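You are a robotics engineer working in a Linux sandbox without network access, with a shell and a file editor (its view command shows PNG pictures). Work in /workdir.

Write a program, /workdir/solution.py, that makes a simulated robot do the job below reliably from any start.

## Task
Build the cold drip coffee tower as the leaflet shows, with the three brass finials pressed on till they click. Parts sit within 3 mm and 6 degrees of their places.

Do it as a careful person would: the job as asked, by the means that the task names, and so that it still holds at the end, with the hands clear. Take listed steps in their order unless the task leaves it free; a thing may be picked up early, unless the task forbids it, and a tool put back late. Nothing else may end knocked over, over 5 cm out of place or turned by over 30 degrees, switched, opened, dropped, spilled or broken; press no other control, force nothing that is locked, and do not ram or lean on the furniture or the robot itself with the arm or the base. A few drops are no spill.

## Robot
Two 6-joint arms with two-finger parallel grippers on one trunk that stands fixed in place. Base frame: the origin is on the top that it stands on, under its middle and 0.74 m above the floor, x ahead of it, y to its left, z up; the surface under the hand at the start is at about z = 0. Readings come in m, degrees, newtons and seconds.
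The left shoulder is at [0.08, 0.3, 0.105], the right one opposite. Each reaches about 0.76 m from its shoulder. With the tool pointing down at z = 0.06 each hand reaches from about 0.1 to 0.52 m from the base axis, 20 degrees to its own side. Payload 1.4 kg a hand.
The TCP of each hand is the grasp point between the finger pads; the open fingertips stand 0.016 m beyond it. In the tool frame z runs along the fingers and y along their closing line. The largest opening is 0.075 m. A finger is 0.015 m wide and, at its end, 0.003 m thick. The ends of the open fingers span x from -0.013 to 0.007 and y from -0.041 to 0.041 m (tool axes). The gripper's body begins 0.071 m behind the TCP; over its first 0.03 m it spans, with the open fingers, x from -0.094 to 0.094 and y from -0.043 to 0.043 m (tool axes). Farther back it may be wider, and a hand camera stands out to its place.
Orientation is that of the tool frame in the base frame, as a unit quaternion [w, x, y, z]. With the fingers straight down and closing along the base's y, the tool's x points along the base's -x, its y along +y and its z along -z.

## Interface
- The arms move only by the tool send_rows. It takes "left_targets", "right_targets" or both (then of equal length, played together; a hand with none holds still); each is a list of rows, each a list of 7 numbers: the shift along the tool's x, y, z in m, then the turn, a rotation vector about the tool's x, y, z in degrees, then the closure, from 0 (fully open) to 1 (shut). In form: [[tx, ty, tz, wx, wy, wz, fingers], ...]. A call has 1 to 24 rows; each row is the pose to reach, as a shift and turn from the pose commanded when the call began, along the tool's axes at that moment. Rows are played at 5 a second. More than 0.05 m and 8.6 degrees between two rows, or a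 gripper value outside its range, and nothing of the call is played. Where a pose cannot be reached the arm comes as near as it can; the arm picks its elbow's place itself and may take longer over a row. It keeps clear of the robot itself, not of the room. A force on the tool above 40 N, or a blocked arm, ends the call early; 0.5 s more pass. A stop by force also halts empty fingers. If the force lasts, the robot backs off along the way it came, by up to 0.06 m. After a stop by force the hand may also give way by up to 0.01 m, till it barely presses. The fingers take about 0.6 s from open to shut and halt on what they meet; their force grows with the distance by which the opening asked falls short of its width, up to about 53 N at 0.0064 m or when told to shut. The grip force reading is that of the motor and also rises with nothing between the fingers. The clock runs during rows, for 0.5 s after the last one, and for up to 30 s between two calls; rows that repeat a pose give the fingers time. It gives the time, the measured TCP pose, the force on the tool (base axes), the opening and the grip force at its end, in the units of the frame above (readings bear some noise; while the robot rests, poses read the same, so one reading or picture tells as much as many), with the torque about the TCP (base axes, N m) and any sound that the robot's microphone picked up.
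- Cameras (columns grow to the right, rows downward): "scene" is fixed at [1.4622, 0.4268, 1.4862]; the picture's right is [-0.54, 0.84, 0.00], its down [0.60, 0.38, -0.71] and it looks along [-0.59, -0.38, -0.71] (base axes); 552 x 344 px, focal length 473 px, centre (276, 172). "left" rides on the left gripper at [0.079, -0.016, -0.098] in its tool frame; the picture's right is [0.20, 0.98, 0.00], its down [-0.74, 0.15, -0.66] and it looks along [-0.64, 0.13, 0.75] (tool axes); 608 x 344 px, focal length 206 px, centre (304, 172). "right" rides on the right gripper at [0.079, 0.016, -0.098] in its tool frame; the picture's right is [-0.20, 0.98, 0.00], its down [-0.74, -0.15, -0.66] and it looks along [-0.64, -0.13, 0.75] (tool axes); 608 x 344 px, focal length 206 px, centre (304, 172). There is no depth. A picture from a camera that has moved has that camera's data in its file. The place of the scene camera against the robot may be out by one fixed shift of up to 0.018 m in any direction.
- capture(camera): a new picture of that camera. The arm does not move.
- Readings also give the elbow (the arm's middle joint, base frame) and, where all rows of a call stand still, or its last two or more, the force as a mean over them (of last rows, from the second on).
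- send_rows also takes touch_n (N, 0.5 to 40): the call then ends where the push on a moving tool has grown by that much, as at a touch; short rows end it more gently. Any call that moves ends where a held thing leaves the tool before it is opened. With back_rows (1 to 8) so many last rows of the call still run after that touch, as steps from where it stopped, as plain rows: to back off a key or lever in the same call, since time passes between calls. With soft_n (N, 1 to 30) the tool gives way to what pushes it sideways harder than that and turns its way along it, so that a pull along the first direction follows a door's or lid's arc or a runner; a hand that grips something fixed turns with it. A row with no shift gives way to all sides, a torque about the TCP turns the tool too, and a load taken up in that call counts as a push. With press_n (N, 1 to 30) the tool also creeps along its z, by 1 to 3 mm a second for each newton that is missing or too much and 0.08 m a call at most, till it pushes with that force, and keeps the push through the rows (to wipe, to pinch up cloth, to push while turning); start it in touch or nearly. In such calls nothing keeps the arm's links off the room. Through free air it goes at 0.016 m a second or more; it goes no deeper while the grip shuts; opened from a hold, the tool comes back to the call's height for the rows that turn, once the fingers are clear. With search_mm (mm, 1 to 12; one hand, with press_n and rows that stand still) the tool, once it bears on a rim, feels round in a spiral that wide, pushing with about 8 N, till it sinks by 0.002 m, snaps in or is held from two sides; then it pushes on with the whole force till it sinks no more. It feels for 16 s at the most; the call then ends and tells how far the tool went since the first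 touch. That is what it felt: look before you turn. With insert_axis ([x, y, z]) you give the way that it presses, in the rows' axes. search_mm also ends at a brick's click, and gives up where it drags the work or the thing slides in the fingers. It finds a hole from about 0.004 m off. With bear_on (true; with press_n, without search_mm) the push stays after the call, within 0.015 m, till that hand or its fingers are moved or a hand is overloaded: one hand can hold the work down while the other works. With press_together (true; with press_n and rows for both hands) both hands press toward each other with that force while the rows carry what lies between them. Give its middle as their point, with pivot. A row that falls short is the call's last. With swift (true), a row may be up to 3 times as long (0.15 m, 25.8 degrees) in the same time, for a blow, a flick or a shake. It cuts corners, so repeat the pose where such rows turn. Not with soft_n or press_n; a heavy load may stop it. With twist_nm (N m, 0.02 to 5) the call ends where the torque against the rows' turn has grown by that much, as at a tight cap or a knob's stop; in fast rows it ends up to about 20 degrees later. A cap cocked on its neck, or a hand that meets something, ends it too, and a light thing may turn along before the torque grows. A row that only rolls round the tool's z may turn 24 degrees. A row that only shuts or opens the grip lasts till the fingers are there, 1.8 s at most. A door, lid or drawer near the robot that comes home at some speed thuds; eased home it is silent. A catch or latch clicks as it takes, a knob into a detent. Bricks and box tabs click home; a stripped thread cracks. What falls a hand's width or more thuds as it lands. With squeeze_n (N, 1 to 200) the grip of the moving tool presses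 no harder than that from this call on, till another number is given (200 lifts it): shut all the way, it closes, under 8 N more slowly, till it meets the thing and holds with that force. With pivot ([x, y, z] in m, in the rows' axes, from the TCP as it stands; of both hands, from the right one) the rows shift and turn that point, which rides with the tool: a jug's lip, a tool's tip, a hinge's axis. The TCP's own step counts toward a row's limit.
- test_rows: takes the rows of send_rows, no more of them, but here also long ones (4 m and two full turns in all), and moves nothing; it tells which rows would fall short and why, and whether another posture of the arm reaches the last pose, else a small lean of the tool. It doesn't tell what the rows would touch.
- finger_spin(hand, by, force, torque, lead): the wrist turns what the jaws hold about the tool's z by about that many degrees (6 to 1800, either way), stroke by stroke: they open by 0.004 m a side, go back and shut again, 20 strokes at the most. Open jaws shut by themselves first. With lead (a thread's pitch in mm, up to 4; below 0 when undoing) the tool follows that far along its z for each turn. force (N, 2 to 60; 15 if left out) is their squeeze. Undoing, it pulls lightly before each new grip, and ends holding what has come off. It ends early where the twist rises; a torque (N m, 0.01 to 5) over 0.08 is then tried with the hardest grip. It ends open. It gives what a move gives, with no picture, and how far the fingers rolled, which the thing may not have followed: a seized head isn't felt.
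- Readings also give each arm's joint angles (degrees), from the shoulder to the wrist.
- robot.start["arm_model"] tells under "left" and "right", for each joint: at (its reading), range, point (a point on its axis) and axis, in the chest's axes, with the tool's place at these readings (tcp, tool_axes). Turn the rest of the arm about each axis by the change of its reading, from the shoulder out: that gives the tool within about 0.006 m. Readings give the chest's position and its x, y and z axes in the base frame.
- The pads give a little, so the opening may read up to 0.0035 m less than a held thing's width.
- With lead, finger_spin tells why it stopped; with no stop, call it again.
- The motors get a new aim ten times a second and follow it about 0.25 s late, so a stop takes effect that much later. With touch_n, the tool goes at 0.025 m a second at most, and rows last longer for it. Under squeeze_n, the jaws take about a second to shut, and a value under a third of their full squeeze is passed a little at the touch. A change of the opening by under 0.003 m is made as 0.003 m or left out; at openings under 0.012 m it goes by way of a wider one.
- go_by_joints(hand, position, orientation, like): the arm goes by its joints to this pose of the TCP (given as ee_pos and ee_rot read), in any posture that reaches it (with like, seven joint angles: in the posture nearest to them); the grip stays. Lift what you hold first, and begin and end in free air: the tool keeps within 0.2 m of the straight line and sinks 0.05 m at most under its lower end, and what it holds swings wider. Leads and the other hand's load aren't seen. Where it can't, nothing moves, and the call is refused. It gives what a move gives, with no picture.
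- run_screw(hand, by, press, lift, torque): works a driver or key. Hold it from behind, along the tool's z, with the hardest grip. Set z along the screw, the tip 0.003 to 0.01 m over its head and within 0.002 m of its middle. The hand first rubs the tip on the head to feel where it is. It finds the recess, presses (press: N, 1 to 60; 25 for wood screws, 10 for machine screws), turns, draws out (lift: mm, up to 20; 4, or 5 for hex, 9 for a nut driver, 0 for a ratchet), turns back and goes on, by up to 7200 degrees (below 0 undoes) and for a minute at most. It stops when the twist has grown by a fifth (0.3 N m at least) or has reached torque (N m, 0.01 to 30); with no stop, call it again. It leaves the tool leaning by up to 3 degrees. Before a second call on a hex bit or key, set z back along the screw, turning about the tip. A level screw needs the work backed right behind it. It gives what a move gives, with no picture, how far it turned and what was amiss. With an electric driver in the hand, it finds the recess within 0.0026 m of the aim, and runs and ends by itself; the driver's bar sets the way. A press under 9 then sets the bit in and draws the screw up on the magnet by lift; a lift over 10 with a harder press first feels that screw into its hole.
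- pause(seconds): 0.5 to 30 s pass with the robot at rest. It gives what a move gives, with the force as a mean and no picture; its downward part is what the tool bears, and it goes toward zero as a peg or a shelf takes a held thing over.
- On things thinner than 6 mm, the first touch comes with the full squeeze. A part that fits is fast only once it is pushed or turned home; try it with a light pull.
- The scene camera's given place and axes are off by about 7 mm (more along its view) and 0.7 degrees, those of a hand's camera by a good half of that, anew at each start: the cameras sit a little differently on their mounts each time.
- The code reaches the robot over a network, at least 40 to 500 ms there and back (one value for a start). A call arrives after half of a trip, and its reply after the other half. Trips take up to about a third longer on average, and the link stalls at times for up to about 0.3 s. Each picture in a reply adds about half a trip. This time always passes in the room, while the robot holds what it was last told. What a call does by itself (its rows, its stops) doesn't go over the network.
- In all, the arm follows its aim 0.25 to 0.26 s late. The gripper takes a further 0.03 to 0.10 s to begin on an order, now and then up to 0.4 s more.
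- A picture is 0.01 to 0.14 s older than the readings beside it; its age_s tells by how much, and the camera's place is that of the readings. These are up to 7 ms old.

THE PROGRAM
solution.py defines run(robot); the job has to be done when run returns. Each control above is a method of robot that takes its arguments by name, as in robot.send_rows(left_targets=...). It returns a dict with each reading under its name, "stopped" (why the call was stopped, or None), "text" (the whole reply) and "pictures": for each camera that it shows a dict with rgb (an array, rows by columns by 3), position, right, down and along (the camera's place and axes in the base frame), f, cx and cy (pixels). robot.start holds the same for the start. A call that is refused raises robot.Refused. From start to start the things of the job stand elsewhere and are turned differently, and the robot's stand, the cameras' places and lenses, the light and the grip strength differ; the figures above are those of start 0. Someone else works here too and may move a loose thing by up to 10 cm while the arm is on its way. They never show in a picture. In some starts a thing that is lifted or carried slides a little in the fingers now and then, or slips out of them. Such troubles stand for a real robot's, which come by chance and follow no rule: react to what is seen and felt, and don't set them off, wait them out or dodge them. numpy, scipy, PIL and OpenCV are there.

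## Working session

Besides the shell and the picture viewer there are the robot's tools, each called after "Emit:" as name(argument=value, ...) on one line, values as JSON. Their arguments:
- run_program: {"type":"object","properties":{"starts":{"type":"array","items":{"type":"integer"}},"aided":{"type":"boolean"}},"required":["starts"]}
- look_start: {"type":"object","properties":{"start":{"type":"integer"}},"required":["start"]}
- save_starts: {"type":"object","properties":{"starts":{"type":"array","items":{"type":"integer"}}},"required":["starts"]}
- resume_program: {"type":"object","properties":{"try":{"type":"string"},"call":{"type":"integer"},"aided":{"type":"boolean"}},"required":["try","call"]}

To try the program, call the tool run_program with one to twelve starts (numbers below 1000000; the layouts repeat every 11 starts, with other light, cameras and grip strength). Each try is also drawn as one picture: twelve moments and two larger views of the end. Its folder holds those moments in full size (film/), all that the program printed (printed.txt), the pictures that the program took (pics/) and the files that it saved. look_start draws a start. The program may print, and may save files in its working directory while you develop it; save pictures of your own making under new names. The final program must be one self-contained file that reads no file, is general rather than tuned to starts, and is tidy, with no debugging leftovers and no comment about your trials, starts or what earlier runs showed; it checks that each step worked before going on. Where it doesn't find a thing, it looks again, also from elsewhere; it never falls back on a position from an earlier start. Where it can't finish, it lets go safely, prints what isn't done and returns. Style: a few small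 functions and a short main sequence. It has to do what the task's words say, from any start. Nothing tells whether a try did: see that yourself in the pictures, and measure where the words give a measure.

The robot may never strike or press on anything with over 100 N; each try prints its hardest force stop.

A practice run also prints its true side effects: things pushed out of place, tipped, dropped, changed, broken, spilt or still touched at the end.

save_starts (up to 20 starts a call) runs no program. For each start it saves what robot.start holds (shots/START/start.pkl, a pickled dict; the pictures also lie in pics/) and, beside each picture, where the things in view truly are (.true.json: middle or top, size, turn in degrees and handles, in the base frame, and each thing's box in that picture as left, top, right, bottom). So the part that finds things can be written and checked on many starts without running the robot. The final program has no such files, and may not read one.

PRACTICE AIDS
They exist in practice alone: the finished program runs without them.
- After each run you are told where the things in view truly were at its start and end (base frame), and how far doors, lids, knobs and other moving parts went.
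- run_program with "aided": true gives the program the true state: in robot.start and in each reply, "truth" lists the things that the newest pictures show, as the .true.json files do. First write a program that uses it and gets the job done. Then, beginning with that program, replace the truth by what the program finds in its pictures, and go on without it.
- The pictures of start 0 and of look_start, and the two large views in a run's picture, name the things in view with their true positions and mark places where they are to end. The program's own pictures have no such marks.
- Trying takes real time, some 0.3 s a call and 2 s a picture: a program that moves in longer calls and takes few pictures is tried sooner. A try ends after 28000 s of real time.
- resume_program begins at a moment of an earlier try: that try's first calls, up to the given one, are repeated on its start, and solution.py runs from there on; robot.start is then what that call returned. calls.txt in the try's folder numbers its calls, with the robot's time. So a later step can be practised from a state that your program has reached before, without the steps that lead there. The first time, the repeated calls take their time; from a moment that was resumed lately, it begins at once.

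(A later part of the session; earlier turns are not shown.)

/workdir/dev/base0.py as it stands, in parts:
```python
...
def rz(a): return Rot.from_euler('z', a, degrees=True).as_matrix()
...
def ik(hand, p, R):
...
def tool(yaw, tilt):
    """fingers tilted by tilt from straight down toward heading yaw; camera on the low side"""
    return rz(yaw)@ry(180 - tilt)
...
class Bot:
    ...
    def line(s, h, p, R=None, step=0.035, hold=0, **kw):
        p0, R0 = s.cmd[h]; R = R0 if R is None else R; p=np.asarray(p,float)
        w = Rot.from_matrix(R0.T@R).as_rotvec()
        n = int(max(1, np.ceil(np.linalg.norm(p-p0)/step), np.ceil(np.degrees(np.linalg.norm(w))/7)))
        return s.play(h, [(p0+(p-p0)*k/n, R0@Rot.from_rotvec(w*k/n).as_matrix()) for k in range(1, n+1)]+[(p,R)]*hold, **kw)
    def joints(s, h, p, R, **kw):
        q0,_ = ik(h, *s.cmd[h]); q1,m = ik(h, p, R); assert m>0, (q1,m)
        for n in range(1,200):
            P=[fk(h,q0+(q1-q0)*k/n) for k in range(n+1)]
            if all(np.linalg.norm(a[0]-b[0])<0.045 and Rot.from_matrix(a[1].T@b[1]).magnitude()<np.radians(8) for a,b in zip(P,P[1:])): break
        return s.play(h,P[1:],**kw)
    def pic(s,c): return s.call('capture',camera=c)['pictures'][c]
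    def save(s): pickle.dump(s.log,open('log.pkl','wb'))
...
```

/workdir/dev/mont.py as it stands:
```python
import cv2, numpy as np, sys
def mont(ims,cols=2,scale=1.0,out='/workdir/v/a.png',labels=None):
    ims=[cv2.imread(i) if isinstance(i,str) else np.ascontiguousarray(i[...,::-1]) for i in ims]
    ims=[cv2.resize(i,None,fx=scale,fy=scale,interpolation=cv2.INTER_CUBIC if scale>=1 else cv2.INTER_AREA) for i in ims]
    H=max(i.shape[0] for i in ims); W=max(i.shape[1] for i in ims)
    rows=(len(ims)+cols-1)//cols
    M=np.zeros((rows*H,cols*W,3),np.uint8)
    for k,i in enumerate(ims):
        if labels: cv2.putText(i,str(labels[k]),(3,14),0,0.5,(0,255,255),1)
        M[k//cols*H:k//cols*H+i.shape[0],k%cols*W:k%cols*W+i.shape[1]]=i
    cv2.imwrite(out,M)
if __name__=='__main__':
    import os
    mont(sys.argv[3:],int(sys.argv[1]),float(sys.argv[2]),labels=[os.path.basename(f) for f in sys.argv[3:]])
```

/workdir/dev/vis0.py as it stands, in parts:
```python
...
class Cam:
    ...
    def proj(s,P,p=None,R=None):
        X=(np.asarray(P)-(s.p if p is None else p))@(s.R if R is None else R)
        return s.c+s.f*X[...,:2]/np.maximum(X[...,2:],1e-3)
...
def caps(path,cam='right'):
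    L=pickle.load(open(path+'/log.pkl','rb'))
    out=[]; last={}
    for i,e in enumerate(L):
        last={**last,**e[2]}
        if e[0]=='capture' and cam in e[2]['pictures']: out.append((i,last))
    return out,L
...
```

Emit:
run_program(starts=[4], aided=true)

```text
start 4: the program ran to its end; ended at 117 s after 85 calls; force stops 1, the hardest at 45 N; side effects: none; picture: runs/007_start4/film.png
truly, at the start (base frame, m): tower base middle [0.253, -0.288, 0.012], turned 87.0 degrees; drip dish middle [0.451, -0.189, 0.008], turned 92.0 degrees; small carafe middle [0.277, -0.106, 0.044], turned 70.0 degrees; white funnel middle [0.159, -0.109, 0.012], turned 74.0 degrees; pale post middle [0.243, -0.641, 0.091], turned 96.0 degrees; dark post middle [0.248, -0.691, 0.091], turned 96.0 degrees; pale post middle [0.193, -0.646, 0.091], turned 96.0 degrees; dark post middle [0.198, -0.696, 0.091], turned 96.0 degrees; pale post middle [0.144, -0.651, 0.091], turned 96.0 degrees; dark post middle [0.148, -0.701, 0.091], turned 96.0 degrees; tower shelf middle [0.397, -0.514, 0.006], turned 84.0 degrees; tower shelf middle [0.19, -0.507, 0.006], turned 91.0 degrees; coffee cylinder middle [0.443, -0.058, 0.048], turned 75.0 degrees; steel filter middle [0.297, 0.019, 0.031], turned 65.0 degrees; red spreader middle [0.191, 0.018, 0.01], turned 71.0 degrees; water globe middle [0.408, 0.143, 0.049], turned 69.0 degrees
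truly, at the end (base frame, m): tower base middle [0.253, -0.288, 0.012], turned 87.0 degrees; drip dish middle [0.451, -0.189, 0.008], turned 92.0 degrees; white funnel middle [0.159, -0.109, 0.012], turned 74.0 degrees; pale post middle [0.243, -0.641, 0.091], turned 96.0 degrees; dark post middle [0.248, -0.691, 0.091], turned 96.0 degrees; pale post middle [0.193, -0.646, 0.091], turned 96.0 degrees; dark post middle [0.198, -0.696, 0.091], turned 96.0 degrees; pale post middle [0.144, -0.651, 0.091], turned 96.0 degrees; dark post middle [0.148, -0.701, 0.091], turned 96.0 degrees; tower shelf middle [0.397, -0.514, 0.006], turned 84.0 degrees; tower shelf middle [0.19, -0.507, 0.006], turned 91.0 degrees; coffee cylinder middle [0.443, -0.058, 0.048], turned 75.0 degrees; water globe middle [0.408, 0.143, 0.049], turned 69.0 degrees; globe lid middle [0.255, 0.147, 0.009], turned 73.0 degrees; drip needle middle [0.101, -0.707, 0.065], turned 96.0 degrees; brass finial middle [0.253, -0.741, 0.036], turned 96.0 degrees
0.1  5.1  2.3 -6.4  0.3  0.1] F [-18.7, 1.3, 29.0] [-0.01, 0.37, 0.01] p [0.3998, -0.3296, 0.0183] dp [  0.2  -0.4 -28.3] 102.3 None
STOP stopped in row 3 (right hand): the force on the tool passed its limit at 45 N (the readings are from after the stop); the commanded pose is now the measured one
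z -0.014 dq [ 0.  -0.1  0.   0.1  0.  -0. ] F [-2.8, 0.6, 4.4] [-0.05, 0.1, -0.01] p [0.3975, -0.3303, 0.0239] dp [0. 0. 0.] 103.4 stopped in row 3 (right hand): the force on the tool passed its limit at 45 N (the readings are from after the stop); the commanded pose is now the measured one
STOP stopped in row 6 (right hand): the force on the tool changed by as much as was asked; the commanded pose now lies on the row's line, as far along as the tool got
table touch dq [ 0.1 -0.1  0.1  0.   0.   0. ] F [0.0, -0.3, -0.8] [0.0, 0.04, 0.0] p [0.4019, -0.3304, 0.0245] dp [0. 0. 0.] 106.1 stopped in row 6 (right hand): the force on the tool changed by as much as was asked; the commanded pose now lies on the row's line, as far along as the tool got
press 5 dq [-0.  -0.1 -0.1  0.2  0.   0. ] F [-2.4, -0.2, 3.8] [0.03, 0.1, 0.01] p [0.4018, -0.3301, 0.0241] dp [ 0.1 -0.3  0.4] 109.4 None
press 15 dq [-0.   0.1 -0.9  1.4  0.   0. ] F [-8.5, -0.1, 16.3] [-0.02, 0.28, 0.0] p [0.402, -0.33, 0.023] dp [-0.1 -0.4  1.5] 112.7 None
press 25 dq [-0.  -0.1 -2.1  3.1  0.1 -0.1] F [-17.0, 1.1, 26.5] [0.02, 0.33, 0.02] p [0.4008, -0.3296, 0.0185] dp [ 1.1 -0.8  6. ] 116.0 None
time_s: 116.0
left_ee_pos: [0.3978, 0.2972, 0.1032]
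left_ee_rot: [-0.01, 0.0, 1.0, -0.002]
left_ft_force: [-0.8, 0.1, 0.6]
left_mean force: [-0.21, 0.06, -0.04]
left_ft_torque: [0.03, -0.01, 0.0]
left_opening: 0.075
left_grip_force: 0.2
left_joint angles: [0.3, 25.7, 0.0, 78.2, 77.3, 89.8, 0.3]
left_elbow: [0.1939, 0.2991, 0.3429]
right_ee_pos: [0.4008, -0.3296, 0.0185]
right_ee_rot: [0.354, -0.002, 0.935, -0.001]
right_ft_force: [-17.0, 1.1, 26.5]
right_mean force: [-15.49, 0.63, 25.14]
right_ft_torque: [0.02, 0.33, 0.02]
right_opening: 0.0
right_grip_force: 0.0
right_joint angles: [-6.4, -2.9, 0.0, 140.6, 0.9, 85.7, -5.1]
right_elbow: [0.0671, -0.3009, 0.369]
right joints allow a turn about the tool's z of: [130.0, -110.0]
chest position: [-0.0, -0.0001, 0.105]
chest axes: [[1.0, 0.0, 0.0003], [0.0, 1.0, -0.0003], [-0.0003, 0.0003, 1.0]]
stops so far: 1, the hardest at 45 N
up dq [ 0.2 -3.8 -2.7  4.8  0.1  0.1] F [0.2, 0.7, -2.4] [-0.02, -0.01, 0.03] p [0.4002, -0.3301, 0.0405] dp [ 0.6  0.5 28. ] 117.0 None
```

```bash
cd /workdir && grep -v "^left_\|^chest\|^right_" runs/007_start4/printed.txt | cut -c1-220
```

```text
top dq [-0.3 -0.3  0.2 -0.2 -0.  -0.3] F [0.6, -0.1, 0.6] [-0.01, 0.05, -0.02] p [0.3997, -0.3282, 0.0897] dp [ 0.3 -1.8  0.3] 3.3 None
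STOP stopped in row 2 (right hand): the force on the tool changed by as much as was asked; the commanded pose now lies on the row's line, as far along as the tool got
free touch 1 dq [-0.  -0.1  0.1 -0.  -0.1 -0. ] F [-0.1, -0.4, -0.4] [-0.02, -0.05, -0.01] p [0.3994, -0.328, 0.0883] dp [0. 0. 0.] 4.3 stopped in row 2 (right hand): the force on the tool changed by as much as was asked
top dq [ 0.2  0.2  0.4 -0.2 -0.1  0.1] F [4.8, 0.4, 1.7] [0.03, 0.04, -0.01] p [0.4009, -0.3315, 0.0925] dp [-0.9  1.5 -2.5] 6.1 None
STOP stopped in row 4 (right hand): the force on the tool changed by as much as was asked; the commanded pose now lies on the row's line, as far along as the tool got
free touch 2 dq [-0. -0.  0.  0. -0. -0.] F [0.1, -0.2, -1.0] [0.0, 0.0, -0.01] p [0.4005, -0.331, 0.0828] dp [0. 0. 0.] 7.6 stopped in row 4 (right hand): the force on the tool changed by as much as was asked; the comma
top dq [ 0.1 -0.1  0.1 -0.  -0.   0.1] F [1.8, 0.6, 0.4] [-0.02, 0.02, -0.04] p [0.3999, -0.3312, 0.0898] dp [0.1 1.2 0.2] 9.3 None
STOP stopped in row 2 (right hand): the force on the tool changed by as much as was asked; the commanded pose now lies on the row's line, as far along as the tool got
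free touch 3 dq [-0.1  0.1 -0.1  0.1 -0.1 -0.1] F [0.2, 0.1, -0.3] [0.0, -0.04, 0.01] p [0.399, -0.331, 0.0875] dp [0. 0. 0.] 10.4 stopped in row 2 (right hand): the force on the tool changed by as much as was asked; the
top dq [-0.   0.2  0.6 -0.1 -0.1 -0. ] F [0.7, 0.1, 1.3] [0.01, 0.04, -0.02] p [0.4022, -0.33, 0.093] dp [-2.2  0.  -3. ] 12.1 None
free touch 5 dq [-0.1 -0.   0.9 -0.4 -0.1 -0.1] F [3.8, 0.3, 0.6] [0.05, -0.02, 0.02] p [0.4026, -0.3298, 0.0638] dp [-2.6 -0.2 -3.8] 14.0 None
hover dq [-0.1 -0.1  0.9 -0.3 -0.1 -0.2] F [1.2, 0.7, 1.1] [0.02, 0.01, 0.0] p [0.403, -0.3298, 0.0428] dp [-3.  -0.2 -2.8] 14.9 None
STOP stopped in row 2 (right hand): the force on the tool changed by as much as was asked; the commanded pose now lies on the row's line, as far along as the tool got
table touch 2 dq [-0.   0.  -0.1  0.2  0.   0.1] F [0.1, -0.3, -0.6] [0.03, 0.01, -0.02] p [0.4024, -0.3304, 0.0434] dp [0. 0. 0.] 16.0 stopped in row 2 (right hand): the force on the tool changed by as much as was asked
hover dq [-0.1 -0.2 -0.1 -0.1  0.   0. ] F [1.7, -0.3, 0.6] [-0.03, -0.01, 0.02] p [0.3992, -0.3298, 0.0386] dp [ 0.8 -0.2  1.4] 16.9 None
STOP stopped in row 3 (right hand): the force on the tool changed by as much as was asked; the commanded pose now lies on the row's line, as far along as the tool got
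table touch 4 dq [ 0.   0.1 -0.2  0.1 -0.1  0. ] F [0.6, -0.9, -0.1] [0.0, -0.03, -0.02] p [0.3994, -0.3303, 0.0363] dp [0. 0. 0.] 18.0 stopped in row 3 (right hand): the force on the tool changed by as much as was asked
hover dq [-0.1 -0.  -0.4  0.2 -0.1 -0. ] F [0.1, 0.0, -1.6] [-0.01, -0.03, -0.01] p [0.3985, -0.3294, 0.0389] dp [ 1.5 -0.6  1.1] 18.9 None
STOP stopped in row 14 (right hand): the force on the tool changed by as much as was asked; the commanded pose now lies on the row's line, as far along as the tool got
table touch 8 dq [-0.   0.1 -0.2  0.2 -0.1 -0. ] F [1.0, 0.1, 0.3] [0.0, 0.04, -0.01] p [0.3988, -0.3299, 0.0159] dp [0. 0. 0.] 22.3 stopped in row 14 (right hand): the force on the tool changed by as much as was asked; 
time_s: 22.3
right joints allow a turn about the tool's z of: [120.0, -110.0]
stopped in row 14 (right hand): the force on the tool changed by as much as was asked; the commanded pose now lies on the row's line, as far along as the tool got
z 0.030 dq [-0.1 -0.2  0.2  0.2 -0.1 -0. ] F [0.3, 0.1, 0.1] [0.0, -0.01, -0.01] p [0.4012, -0.3298, 0.0292] dp [-1.2 -0.2  0.8] 24.4 None
z 0.026 dq [-0.  -0.1 -0.   0.4 -0.1 -0. ] F [-2.4, 0.7, 0.0] [-0.02, 0.01, -0.02] p [0.4012, -0.3299, 0.0252] dp [-1.2 -0.1  0.8] 25.7 None
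z 0.022 dq [-0.   0.2  0.1  0.3 -0.1 -0. ] F [-0.4, -0.3, -0.2] [-0.01, 0.0, 0.02] p [0.4018, -0.3301, 0.0231] dp [-1.8  0.1 -1.1] 27.0 None
z 0.018 dq [-0.   0.   0.2  0.2 -0.1 -0. ] F [-0.7, 0.2, -0.4] [-0.01, -0.01, 0.01] p [0.4021, -0.3299, 0.0189] dp [-2.1 -0.1 -0.9] 28.3 None
z 0.014 dq [-0.   0.   0.5  0.1 -0.1 -0. ] F [0.0, 0.7, 1.4] [0.0, -0.04, 0.02] p [0.403, -0.3301, 0.0156] dp [-3.   0.1 -1.6] 29.6 None
z 0.010 dq [-0.   0.3  0.9 -0.6 -0.1 -0. ] F [3.5, 0.1, 5.0] [-0.02, 0.05, -0.01] p [0.4033, -0.3301, 0.0153] dp [-3.3  0.1 -5.3] 30.8 None
z 0.006 dq [-0.1  0.6  1.4 -1.3 -0.1 -0. ] F [2.4, 0.1, 6.4] [0.01, 0.05, -0.05] p [0.4034, -0.33, 0.0151] dp [-3.4  0.  -9.1] 32.1 None
z 0.002 dq [-0.1  1.1  1.6 -1.7 -0.1 -0. ] F [3.7, 0.4, 7.5] [0.02, 0.04, -0.04] p [0.4036, -0.3296, 0.0149] dp [ -3.6  -0.4 -12.9] 33.4 None
z -0.002 dq [-0.2  1.4  2.  -2.4 -0.1 -0.1] F [3.9, -0.5, 10.8] [0.04, 0.04, 0.01] p [0.4037, -0.3292, 0.0146] dp [ -3.7  -0.8 -16.6] 34.6 None
z -0.006 dq [-0.1  2.3  1.6 -2.4 -0.1 -0. ] F [1.3, -0.9, 11.8] [0.03, -0.08, -0.02] p [0.4034, -0.3298, 0.014] dp [ -3.4  -0.2 -20. ] 35.9 None
z -0.010 dq [-0.1  2.6  2.1 -3.2 -0.1 -0. ] F [2.2, -0.9, 13.2] [0.04, -0.01, -0.01] p [0.4034, -0.3297, 0.0137] dp [ -3.4  -0.3 -23.7] 37.2 None
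z -0.014 dq [-0.2  2.9  2.4 -3.8 -0.1 -0.1] F [1.4, 0.3, 15.4] [0.05, 0.02, -0.01] p [0.4035, -0.3295, 0.0135] dp [ -3.5  -0.5 -27.5] 38.5 None
z -0.018 dq [-0.1  3.4  2.6 -4.3 -0.1 -0. ] F [1.5, 0.1, 17.0] [0.04, 0.07, -0.02] p [0.4032, -0.3296, 0.0133] dp [ -3.2  -0.4 -31.3] 39.8 None
z -0.022 dq [-0.1  3.7  3.  -5.1 -0.1 -0. ] F [1.3, 0.3, 18.3] [0.03, 0.01, -0.02] p [0.4032, -0.3295, 0.013] dp [ -3.2  -0.5 -35. ] 41.0 None
z -0.026 dq [-0.   4.2  3.2 -5.7 -0.1 -0. ] F [1.3, 0.0, 20.6] [-0.01, 0.01, -0.01] p [0.4034, -0.33, 0.0124] dp [ -3.4   0.  -38.4] 42.3 None
z -0.020 dq [-0.   3.6  2.7 -4.6 -0.1 -0. ] F [1.0, -0.9, 17.3] [0.03, 0.0, -0.03] p [0.4034, -0.33, 0.0129] dp [ -3.4   0.  -32.9] 43.6 None
z -0.010 dq [-0.1  2.8  1.7 -2.8 -0.1 -0. ] F [-0.7, -0.4, 12.2] [-0.01, 0.01, 0.0] p [0.4034, -0.33, 0.0138] dp [ -3.4   0.  -23.8] 44.9 None
z 0.000 dq [-0.   1.9  0.8 -1.2 -0.1 -0. ] F [-1.0, 0.9, 7.1] [-0.01, -0.09, -0.02] p [0.4031, -0.3303, 0.0146] dp [ -3.1   0.3 -14.6] 46.1 None
z 0.010 dq [-0.1  1.  -0.1  0.4 -0.1 -0. ] F [-1.5, 0.0, 2.7] [0.01, -0.04, -0.02] p [0.4027, -0.3299, 0.0153] dp [-2.7 -0.1 -5.3] 47.4 None
z 0.020 dq [-0.   0.4 -0.8  0.8 -0.1 -0. ] F [-0.6, -0.3, 0.0] [0.02, -0.01, 0.0] p [0.3996, -0.3299, 0.0188] dp [ 0.4 -0.1  1.2] 48.7 None
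z 0.030 dq [-0.1 -0.1 -0.7  0.9 -0.1 -0. ] F [1.1, 0.6, -0.5] [0.0, -0.02, 0.02] p [0.3995, -0.3292, 0.0258] dp [ 0.5 -0.8  4.2] 50.0 None
STOP stopped in row 2 (right hand): the force on the tool changed by as much as was asked; the commanded pose now lies on the row's line, as far along as the tool got
table touch dq [ 0.  -0.1 -0.  -0.  -0.   0. ] F [0.8, -0.2, -0.1] [-0.02, -0.01, 0.02] p [0.4008, -0.3295, 0.0359] dp [0. 0. 0.] 51.9 stopped in row 2 (right hand): the force on the tool changed by as much as was asked;
press 5 dq [ 0.  -1.3 -2.9  4.7 -0.   0. ] F [1.4, 0.3, 5.3] [0.01, -0.01, -0.02] p [0.4023, -0.3296, 0.0151] dp [-1.5  0.1 20.8] 55.2 None
press 15 dq [ 0.  -0.7 -4.2  6.  -0.   0. ] F [0.4, 1.2, 14.4] [0.02, -0.02, 0.02] p [0.4021, -0.3298, 0.0136] dp [-1.3  0.3 22.3] 58.5 None
press 25 dq [ 0.  -0.2 -5.1  7.1 -0.   0. ] F [-0.6, 0.4, 24.0] [0.01, -0.07, 0.01] p [0.4023, -0.3298, 0.0121] dp [-1.5  0.3 23.8] 61.7 None
time_s: 61.7
right joints allow a turn about the tool's z of: [120.0, -110.0]
up dq [ 0.2 -3.5 -5.3  7.6 -0.  -0. ] F [-4.1, 0.4, 1.4] [-0.04, -0.02, -0.02] p [0.4021, -0.3306, 0.0181] dp [ 0.2  0.8 44. ] 62.8 None
top dq [-0.3 -0.6  0.2 -0.2 -0.2  0.1] F [-0.2, -0.3, 0.7] [-0.01, 0.04, -0.03] p [0.4004, -0.329, 0.0878] dp [-0.4 -1.   2.2] 66.4 None
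STOP stopped in row 2 (right hand): the force on the tool changed by as much as was asked; the commanded pose now lies on the row's line, as far along as the tool got
free touch 1 dq [ 0.1 -0.1  0.  -0.   0.  -0. ] F [-2.0, 1.4, -2.0] [-0.06, -0.09, -0.03] p [0.4002, -0.3292, 0.0866] dp [0. 0. 0.] 67.5 stopped in row 2 (right hand): the force on the tool changed by as much as was aske
top dq [-0.1 -0.1  0.7 -0.4 -0.1 -0. ] F [-0.4, 0.0, 3.1] [0.02, 0.08, 0.03] p [0.4023, -0.3295, 0.0936] dp [-2.3 -0.5 -3.6] 69.2 None
free touch 2 dq [-0.1  0.1  0.5 -0.4 -0.1 -0. ] F [1.2, -0.8, 0.7] [0.03, -0.02, 0.04] p [0.4016, -0.3294, 0.0631] dp [-1.6 -0.6 -3.1] 71.1 None
top dq [-0.1  0.   0.5 -0.2  0.  -0. ] F [0.5, -0.3, 1.2] [0.01, 0.08, 0.03] p [0.4019, -0.3297, 0.0929] dp [-1.9 -0.3 -2.9] 73.1 None
free touch 3 dq [-0.2  0.2  0.4 -0.3 -0.1 -0. ] F [-1.1, -0.8, 0.7] [0.03, 0.02, 0.05] p [0.4015, -0.3293, 0.0629] dp [-1.5 -0.7 -2.9] 74.9 None
top dq [ 0.1  0.1  0.5 -0.3  0.   0.1] F [0.1, -0.7, 0.7] [0.01, 0.0, -0.01] p [0.4014, -0.3308, 0.0938] dp [-1.4  0.8 -3.8] 76.9 None
free touch 5 dq [ 0.1  0.2  0.5 -0.4  0.   0.1] F [-0.6, 0.1, 1.9] [0.02, 0.04, 0.0] p [0.4013, -0.3304, 0.063] dp [-1.3  0.4 -3. ] 78.8 None
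hover dq [-0.1 -0.3  0.6 -0.2 -0.1 -0. ] F [0.6, 0.4, 0.8] [-0.01, 0.03, -0.02] p [0.4022, -0.3293, 0.0416] dp [-2.2 -0.7 -1.6] 79.6 None
STOP stopped in row 2 (right hand): the force on the tool changed by as much as was asked; the commanded pose now lies on the row's line, as far along as the tool got
table touch 2 dq [ 0.  -0.   0.   0.1  0.1 -0. ] F [0.1, 0.3, -0.5] [0.0, 0.0, -0.02] p [0.4015, -0.3299, 0.0395] dp [0. 0. 0.] 80.8 stopped in row 2 (right hand): the force on the tool changed by as much as was asked; t
hover dq [-0.  -0.   0.3  0.1  0.  -0. ] F [1.6, 0.4, -0.7] [0.02, -0.02, 0.01] p [0.4014, -0.3298, 0.0412] dp [-1.4 -0.2 -1.2] 81.6 None
STOP stopped in row 9 (right hand): the force on the tool changed by as much as was asked; the commanded pose now lies on the row's line, as far along as the tool got
table touch 4 dq [ 0.1 -0.   0.1 -0.1  0.1  0. ] F [0.5, -1.0, -0.7] [0.01, 0.01, 0.04] p [0.4008, -0.3291, 0.0241] dp [0. 0. 0.] 84.1 stopped in row 9 (right hand): the force on the tool changed by as much as was asked;
hover dq [-0.1 -0.1 -0.3 -0.   0.  -0.1] F [1.0, -0.5, -1.3] [-0.01, -0.07, 0.02] p [0.3986, -0.3291, 0.0383] dp [ 1.4 -0.9  1.7] 84.9 None
STOP stopped in row 9 (right hand): the force on the tool changed by as much as was asked; the commanded pose now lies on the row's line, as far along as the tool got
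table touch 8 dq [ 0.   0.   0.  -0.1 -0.  -0.1] F [-0.9, 0.1, 0.7] [0.0, 0.04, -0.02] p [0.3988, -0.3301, 0.0242] dp [0. 0. 0.] 87.4 stopped in row 9 (right hand): the force on the tool changed by as much as was asked; 
time_s: 87.4
right joints allow a turn about the tool's z of: [130.0, -110.0]
stopped in row 9 (right hand): the force on the tool changed by as much as was asked; the commanded pose now lies on the row's line, as far along as the tool got
z 0.030 dq [ 0.1  0.1  0.3 -0.2  0.   0.1] F [-0.3, -0.1, -0.3] [0.02, 0.01, -0.02] p [0.401, -0.3305, 0.0322] dp [-1.   0.5 -2.2] 89.5 None
z 0.026 dq [ 0.1  0.   0.2 -0.2  0.1  0.1] F [0.4, 0.6, 0.2] [-0.03, 0.02, 0.0] p [0.4009, -0.3306, 0.0272] dp [-0.9  0.6 -1.2] 90.8 None
z 0.022 dq [ 0.1  0.1  0.4 -0.3  0.1  0.1] F [-0.6, 0.2, 2.0] [-0.01, -0.01, -0.01] p [0.4013, -0.3305, 0.0242] dp [-1.3  0.5 -2.2] 92.1 None
z 0.018 dq [-0.   0.5  0.9 -1.3  0.   0.1] F [-3.0, -0.4, 7.0] [0.03, 0.09, 0.02] p [0.4013, -0.3301, 0.0239] dp [-1.3  0.1 -5.9] 93.3 None
z 0.014 dq [-0.   1.3  1.  -1.8  0.   0.1] F [-5.0, 0.6, 8.4] [0.01, 0.16, -0.02] p [0.4011, -0.33, 0.0236] dp [-1.1  0.  -9.6] 94.6 None
z 0.010 dq [ 0.1  1.9  1.4 -2.7  0.1  0.1] F [-5.7, 0.9, 12.7] [-0.02, 0.19, -0.02] p [0.401, -0.3304, 0.0233] dp [ -1.    0.4 -13.3] 95.9 None
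z 0.006 dq [ 0.1  2.8  1.5 -3.3  0.1  0.1] F [-8.5, 0.9, 15.4] [-0.03, 0.23, -0.01] p [0.4012, -0.3301, 0.0231] dp [ -1.2   0.1 -17.1] 97.2 None
z 0.002 dq [ 0.1  3.3  1.8 -4.2  0.1  0.1] F [-12.0, 0.9, 20.9] [-0.02, 0.29, 0.0] p [0.4012, -0.3302, 0.0226] dp [ -1.2   0.2 -20.6] 98.4 None
z -0.002 dq [ 0.2  4.1  1.9 -4.8  0.3  0.1] F [-14.3, 1.1, 23.8] [0.0, 0.33, -0.02] p [0.4009, -0.3305, 0.0219] dp [ -0.9   0.5 -23.9] 99.7 None
z -0.006 dq [ 0.1  4.4  2.1 -5.6  0.3  0.1] F [-15.1, 0.6, 24.8] [0.02, 0.28, -0.01] p [0.4, -0.3299, 0.019] dp [  0.   -0.1 -25. ] 101.0 None
z -0.010 dq [ 0.1  5.1  2.3 -6.4  0.3  0.1] F [-18.7, 1.3, 29.0] [-0.01, 0.37, 0.01] p [0.3998, -0.3296, 0.0183] dp [  0.2  -0.4 -28.3] 102.3 None
STOP stopped in row 3 (right hand): the force on the tool passed its limit at 45 N (the readings are from after the stop); the commanded pose is now the measured one
z -0.014 dq [ 0.  -0.1  0.   0.1  0.  -0. ] F [-2.8, 0.6, 4.4] [-0.05, 0.1, -0.01] p [0.3975, -0.3303, 0.0239] dp [0. 0. 0.] 103.4 stopped in row 3 (right hand): the force on the tool passed its limit at 45 N (the readin
STOP stopped in row 6 (right hand): the force on the tool changed by as much as was asked; the commanded pose now lies on the row's line, as far along as the tool got
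table touch dq [ 0.1 -0.1  0.1  0.   0.   0. ] F [0.0, -0.3, -0.8] [0.0, 0.04, 0.0] p [0.4019, -0.3304, 0.0245] dp [0. 0. 0.] 106.1 stopped in row 6 (right hand): the force on the tool changed by as much as was asked; th
press 5 dq [-0.  -0.1 -0.1  0.2  0.   0. ] F [-2.4, -0.2, 3.8] [0.03, 0.1, 0.01] p [0.4018, -0.3301, 0.0241] dp [ 0.1 -0.3  0.4] 109.4 None
press 15 dq [-0.   0.1 -0.9  1.4  0.   0. ] F [-8.5, -0.1, 16.3] [-0.02, 0.28, 0.0] p [0.402, -0.33, 0.023] dp [-0.1 -0.4  1.5] 112.7 None
press 25 dq [-0.  -0.1 -2.1  3.1  0.1 -0.1] F [-17.0, 1.1, 26.5] [0.02, 0.33, 0.02] p [0.4008, -0.3296, 0.0185] dp [ 1.1 -0.8  6. ] 116.0 None
time_s: 116.0
right joints allow a turn about the tool's z of: [130.0, -110.0]
stops so far: 1, the hardest at 45 N
up dq [ 0.2 -3.8 -2.7  4.8  0.1  0.1] F [0.2, 0.7, -2.4] [-0.02, -0.01, 0.03] p [0.4002, -0.3301, 0.0405] dp [ 0.6  0.5 28. ] 117.0 None
```

```bash
cd /workdir && cat > dev/e6.py <<'E'
def run(robot):
    b=Bot(robot)
    b.line('right',[0.36,-0.3,0.22],tool(0,30)); b.line('left',[0.36,0.3,0.22],tool(0,30))
    def shot():
        b.line('left',b.cmd['left'][0],hold=2); b.pic('left')
    b.joints('left',np.array([0.33,0.16,0.30]),tool(-75,75))
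    for g in (0,0.33,0.66,1.0,0.0):
        b.line('left',b.cmd['left'][0],grip=g,hold=4); b.pic('left')
    for yaw,tilt,roll,p in [(0,45,0,[0.40,-0.02,0.20]),(0,45,90,[0.40,-0.02,0.20]),(0,45,-90,[0.40,-0.02,0.20]),(0,45,-45,[0.40,-0.02,0.20]),(0,45,45,[0.40,-0.02,0.20]),(70,80,0,[0.37,0.04,0.25]),(0,60,0,[0.48,-0.05,0.2]),(0,45,0,[0.45,-0.2,0.2])]:
        R=tool(yaw,tilt)@rz(roll)
        if ik('right',np.array(p),R)[1]<1: print('skip',yaw,tilt,roll); continue
        b.joints('right',np.array(p),R); shot()
    b.save()
E
cat dev/base0.py dev/e6.py > solution.py
```

```text
(no output)
```

Emit:
run_program(starts=[0], aided=true)

```text
start 0: the program ran to its end; ended at 42 s after 34 calls; force stops 0; side effects: none; picture: runs/008_start0/film.png
truly, at the start (base frame, m): tower base middle [0.26, -0.222, 0.012], turned 88.0 degrees; drip dish middle [0.482, -0.194, 0.008], turned 124.0 degrees; small carafe middle [0.336, -0.058, 0.044], turned 60.0 degrees; white funnel middle [0.221, -0.066, 0.012], turned 111.0 degrees; pale post middle [0.345, -0.621, 0.091], turned 77.0 degrees; dark post middle [0.334, -0.67, 0.091], turned 77.0 degrees; pale post middle [0.297, -0.61, 0.091], turned 77.0 degrees; dark post middle [0.285, -0.659, 0.091], turned 77.0 degrees; pale post middle [0.248, -0.599, 0.091], turned 77.0 degrees; dark post middle [0.237, -0.647, 0.091], turned 77.0 degrees; tower shelf middle [0.448, -0.403, 0.006], turned 79.0 degrees; tower shelf middle [0.228, -0.442, 0.006], turned 87.0 degrees; coffee cylinder middle [0.463, -0.049, 0.048], turned 75.0 degrees; steel filter middle [0.334, 0.062, 0.031], turned 105.0 degrees; red spreader middle [0.189, 0.04, 0.01], turned 107.0 degrees; water globe middle [0.433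, 0.149, 0.049], turned 73.0 degrees
truly, at the end (base frame, m): tower base middle [0.26, -0.222, 0.012], turned 88.0 degrees; drip dish middle [0.482, -0.194, 0.008], turned 124.0 degrees; small carafe middle [0.336, -0.058, 0.044], turned 60.0 degrees; white funnel middle [0.221, -0.066, 0.012], turned 111.0 degrees; pale post middle [0.345, -0.621, 0.091], turned 77.0 degrees; dark post middle [0.334, -0.67, 0.091], turned 77.0 degrees; pale post middle [0.297, -0.61, 0.091], turned 77.0 degrees; dark post middle [0.285, -0.659, 0.091], turned 77.0 degrees; pale post middle [0.248, -0.599, 0.091], turned 77.0 degrees; dark post middle [0.237, -0.647, 0.091], turned 77.0 degrees; tower shelf middle [0.448, -0.403, 0.006], turned 79.0 degrees; tower shelf middle [0.228, -0.442, 0.006], turned 87.0 degrees; coffee cylinder middle [0.463, -0.049, 0.048], turned 75.0 degrees; steel filter middle [0.334, 0.062, 0.031], turned 105.0 degrees; red spreader middle [0.189, 0.04, 0.01], turned 107.0 degrees; water globe middle [0.433, 0.149, 0.049], turned 73.0 degrees
skip 0 45 90
```

```bash
cd /workdir && cat runs/008_start0/printed.txt; python3 dev/mont.py 2 1.6 $(ls runs/008_start0/pics/*left.png | tail -8)
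```

```text
skip 0 45 90
```

View /workdir/v/a.png

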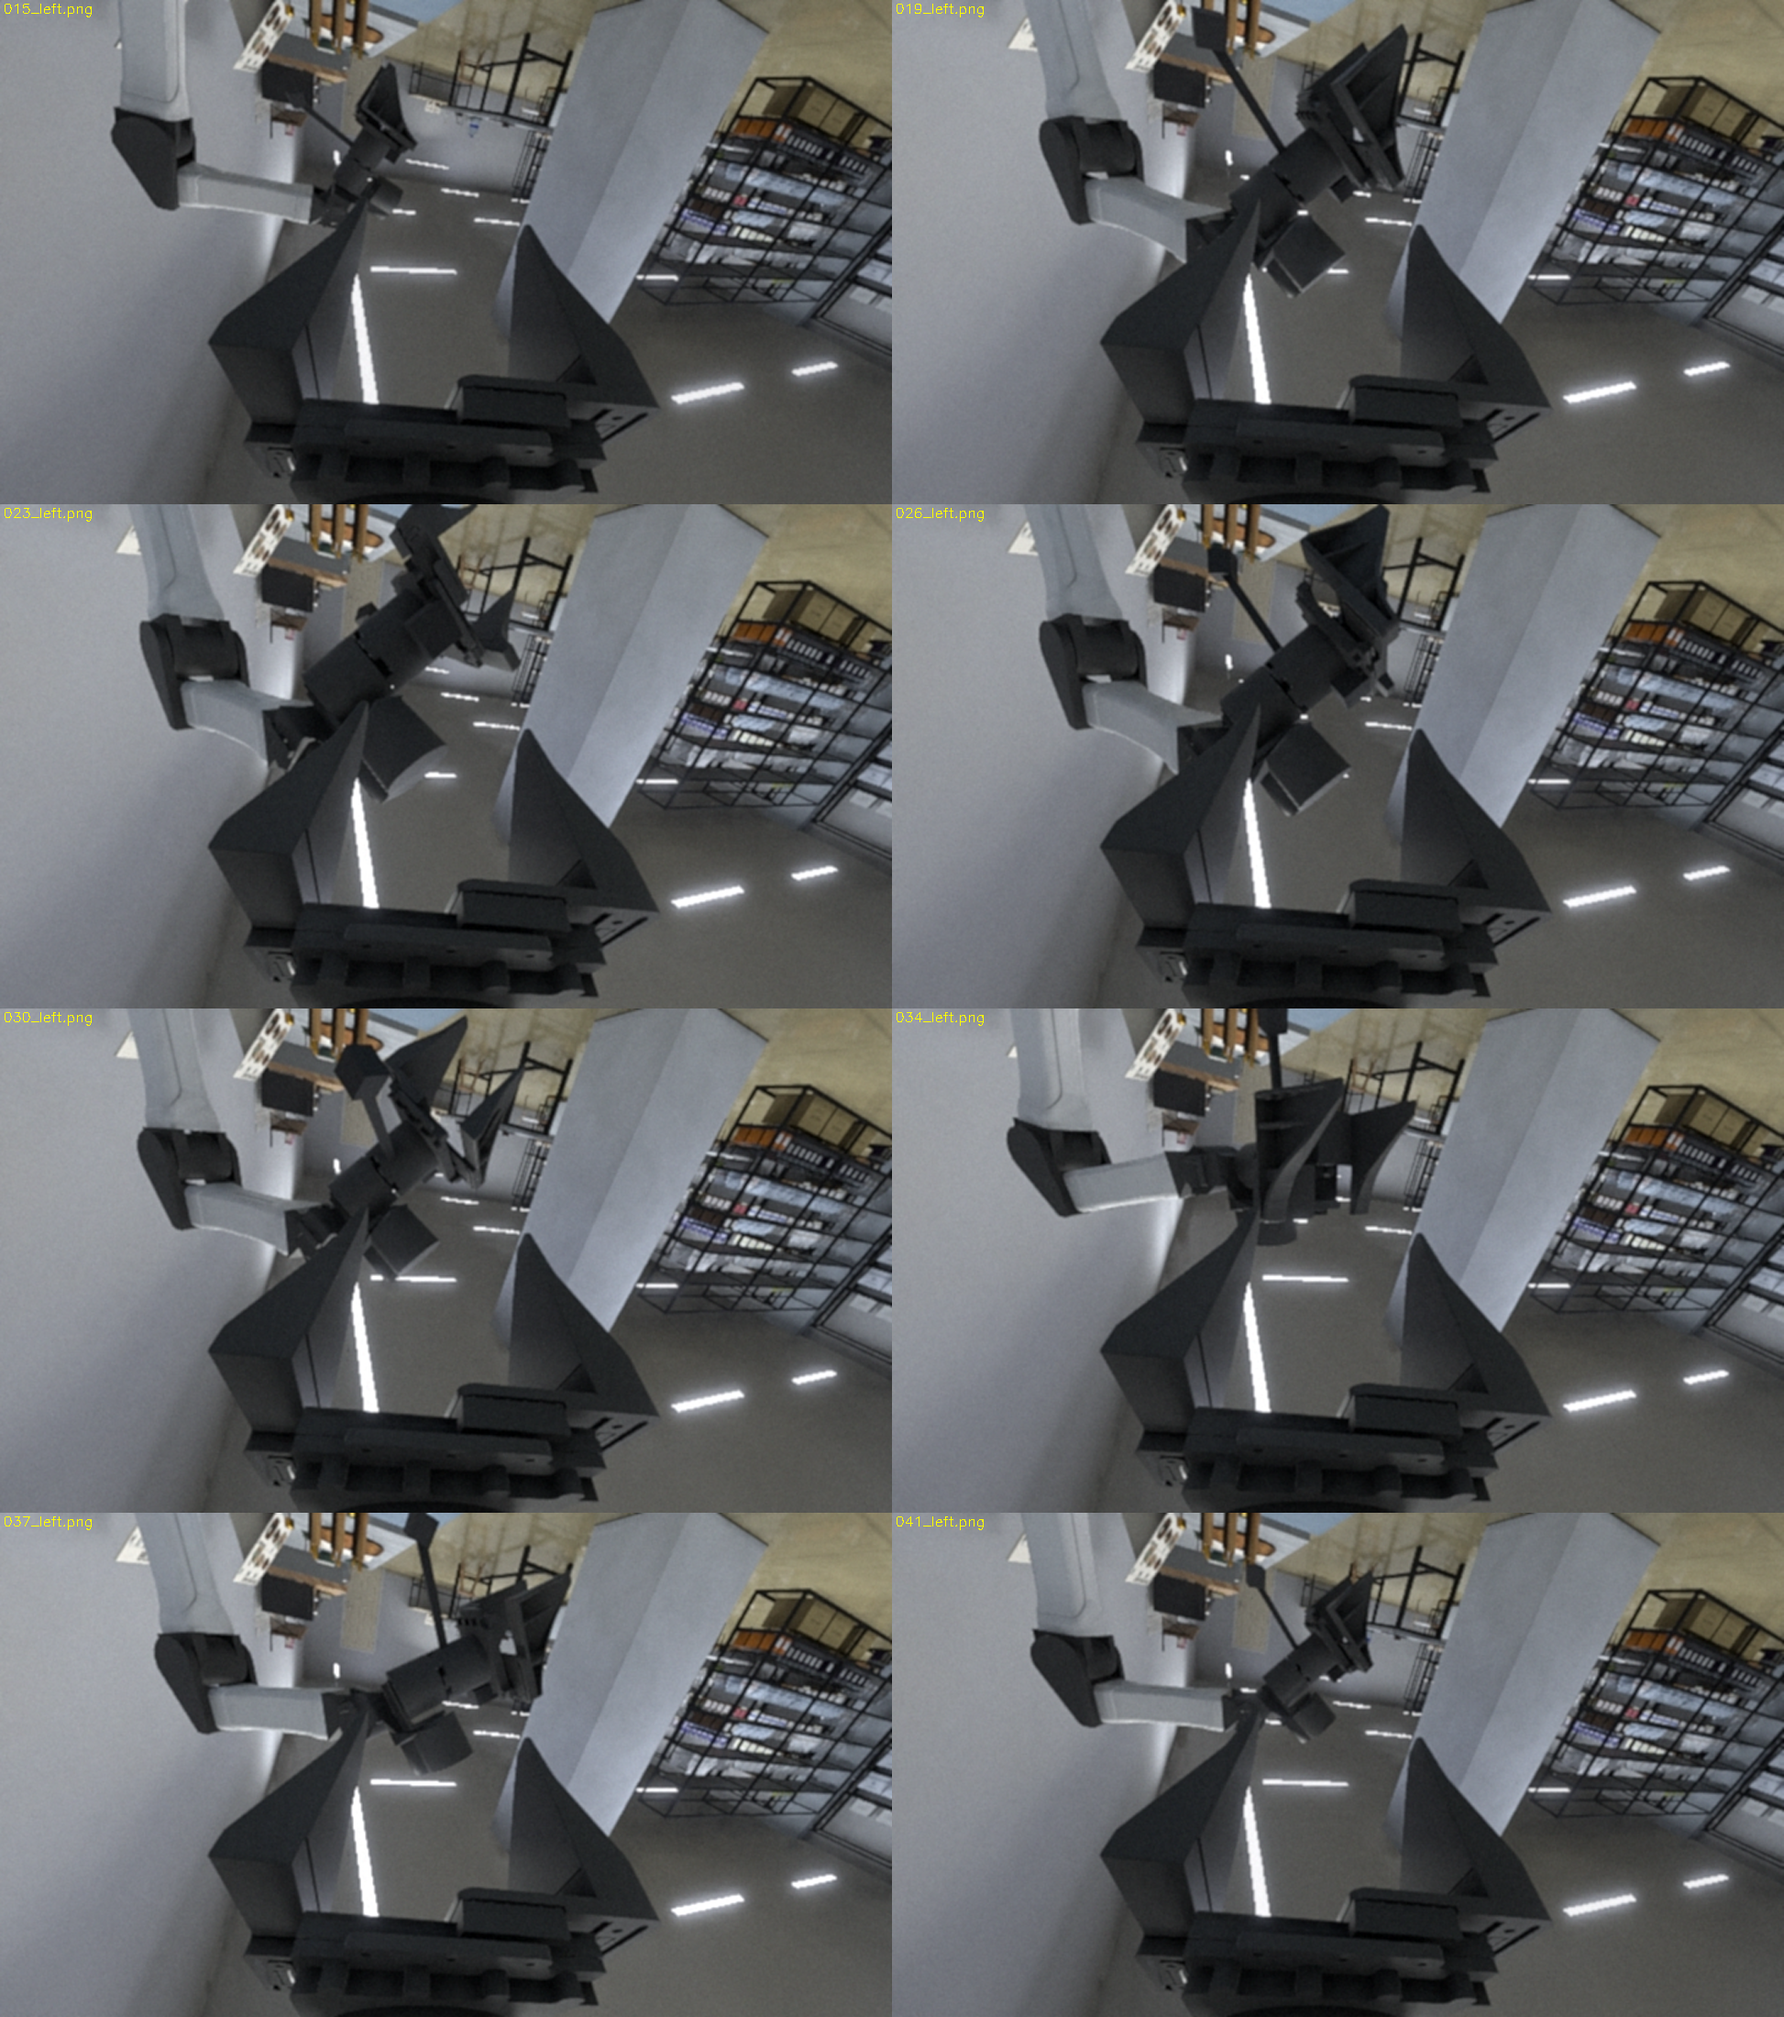

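```bash
cd /workdir && cat > dev/a11.py <<'E'
from vis0 import *
from mont import mont
C,L=caps('runs/008_start0','left')
ims=[]
def gam(im): return (255*(im/255.)**0.55).astype(np.uint8)
for k,plane in [(6,'xz'),(7,'yz'),(10,'xy'),(11,'xz')]:
    i,r=C[k]; c=Cam(L[i][2]['pictures']['left'])
    p=np.array(r['right_ee_pos']); R=Rot.from_quat(r['right_ee_rot'],scalar_first=True).as_matrix()
    S=4; uv0=c.proj(p+R@[-0.02,0,-0.09]).astype(int); x0=max(0,uv0[0]-115); y0=max(0,uv0[1]-100)
    im=cv2.resize(gam(c.rgb)[y0:y0+200,x0:x0+230],None,fx=S,fy=S,interpolation=cv2.INTER_CUBIC).copy()
    def pt(X): return tuple(((c.proj(p+R@np.array(X))-[x0,y0]+0.5)*S).astype(int))
    if plane=='xz':
        for x in np.arange(-0.12,0.101,0.02):
            for z in np.arange(-0.2,0.021,0.02): cv2.circle(im,pt([x,0,z]),2,(255,0,0) if abs(x)<1e-6 or abs(z)<1e-6 else (255,255,0),-1)
    if plane=='yz':
        for y in np.arange(-0.1,0.101,0.02):
            for z in np.arange(-0.2,0.021,0.02): cv2.circle(im,pt([-0.044,y,z]),2,(255,0,0) if abs(y)<1e-6 or abs(z)<1e-6 else (255,255,0),-1)
    for X in ([0,0.0375,0.016],[0,-0.0375,0.016],[0.079,0.016,-0.098]): cv2.circle(im,pt(X),4,(0,255,0),1)
    ims.append(im)
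mont(ims,2)
E
cd dev && sed -i 's#^C,L#import os; os.chdir("/workdir")\nC,L#' a11.py && python3 a11.py
```

```text
(no output)
```

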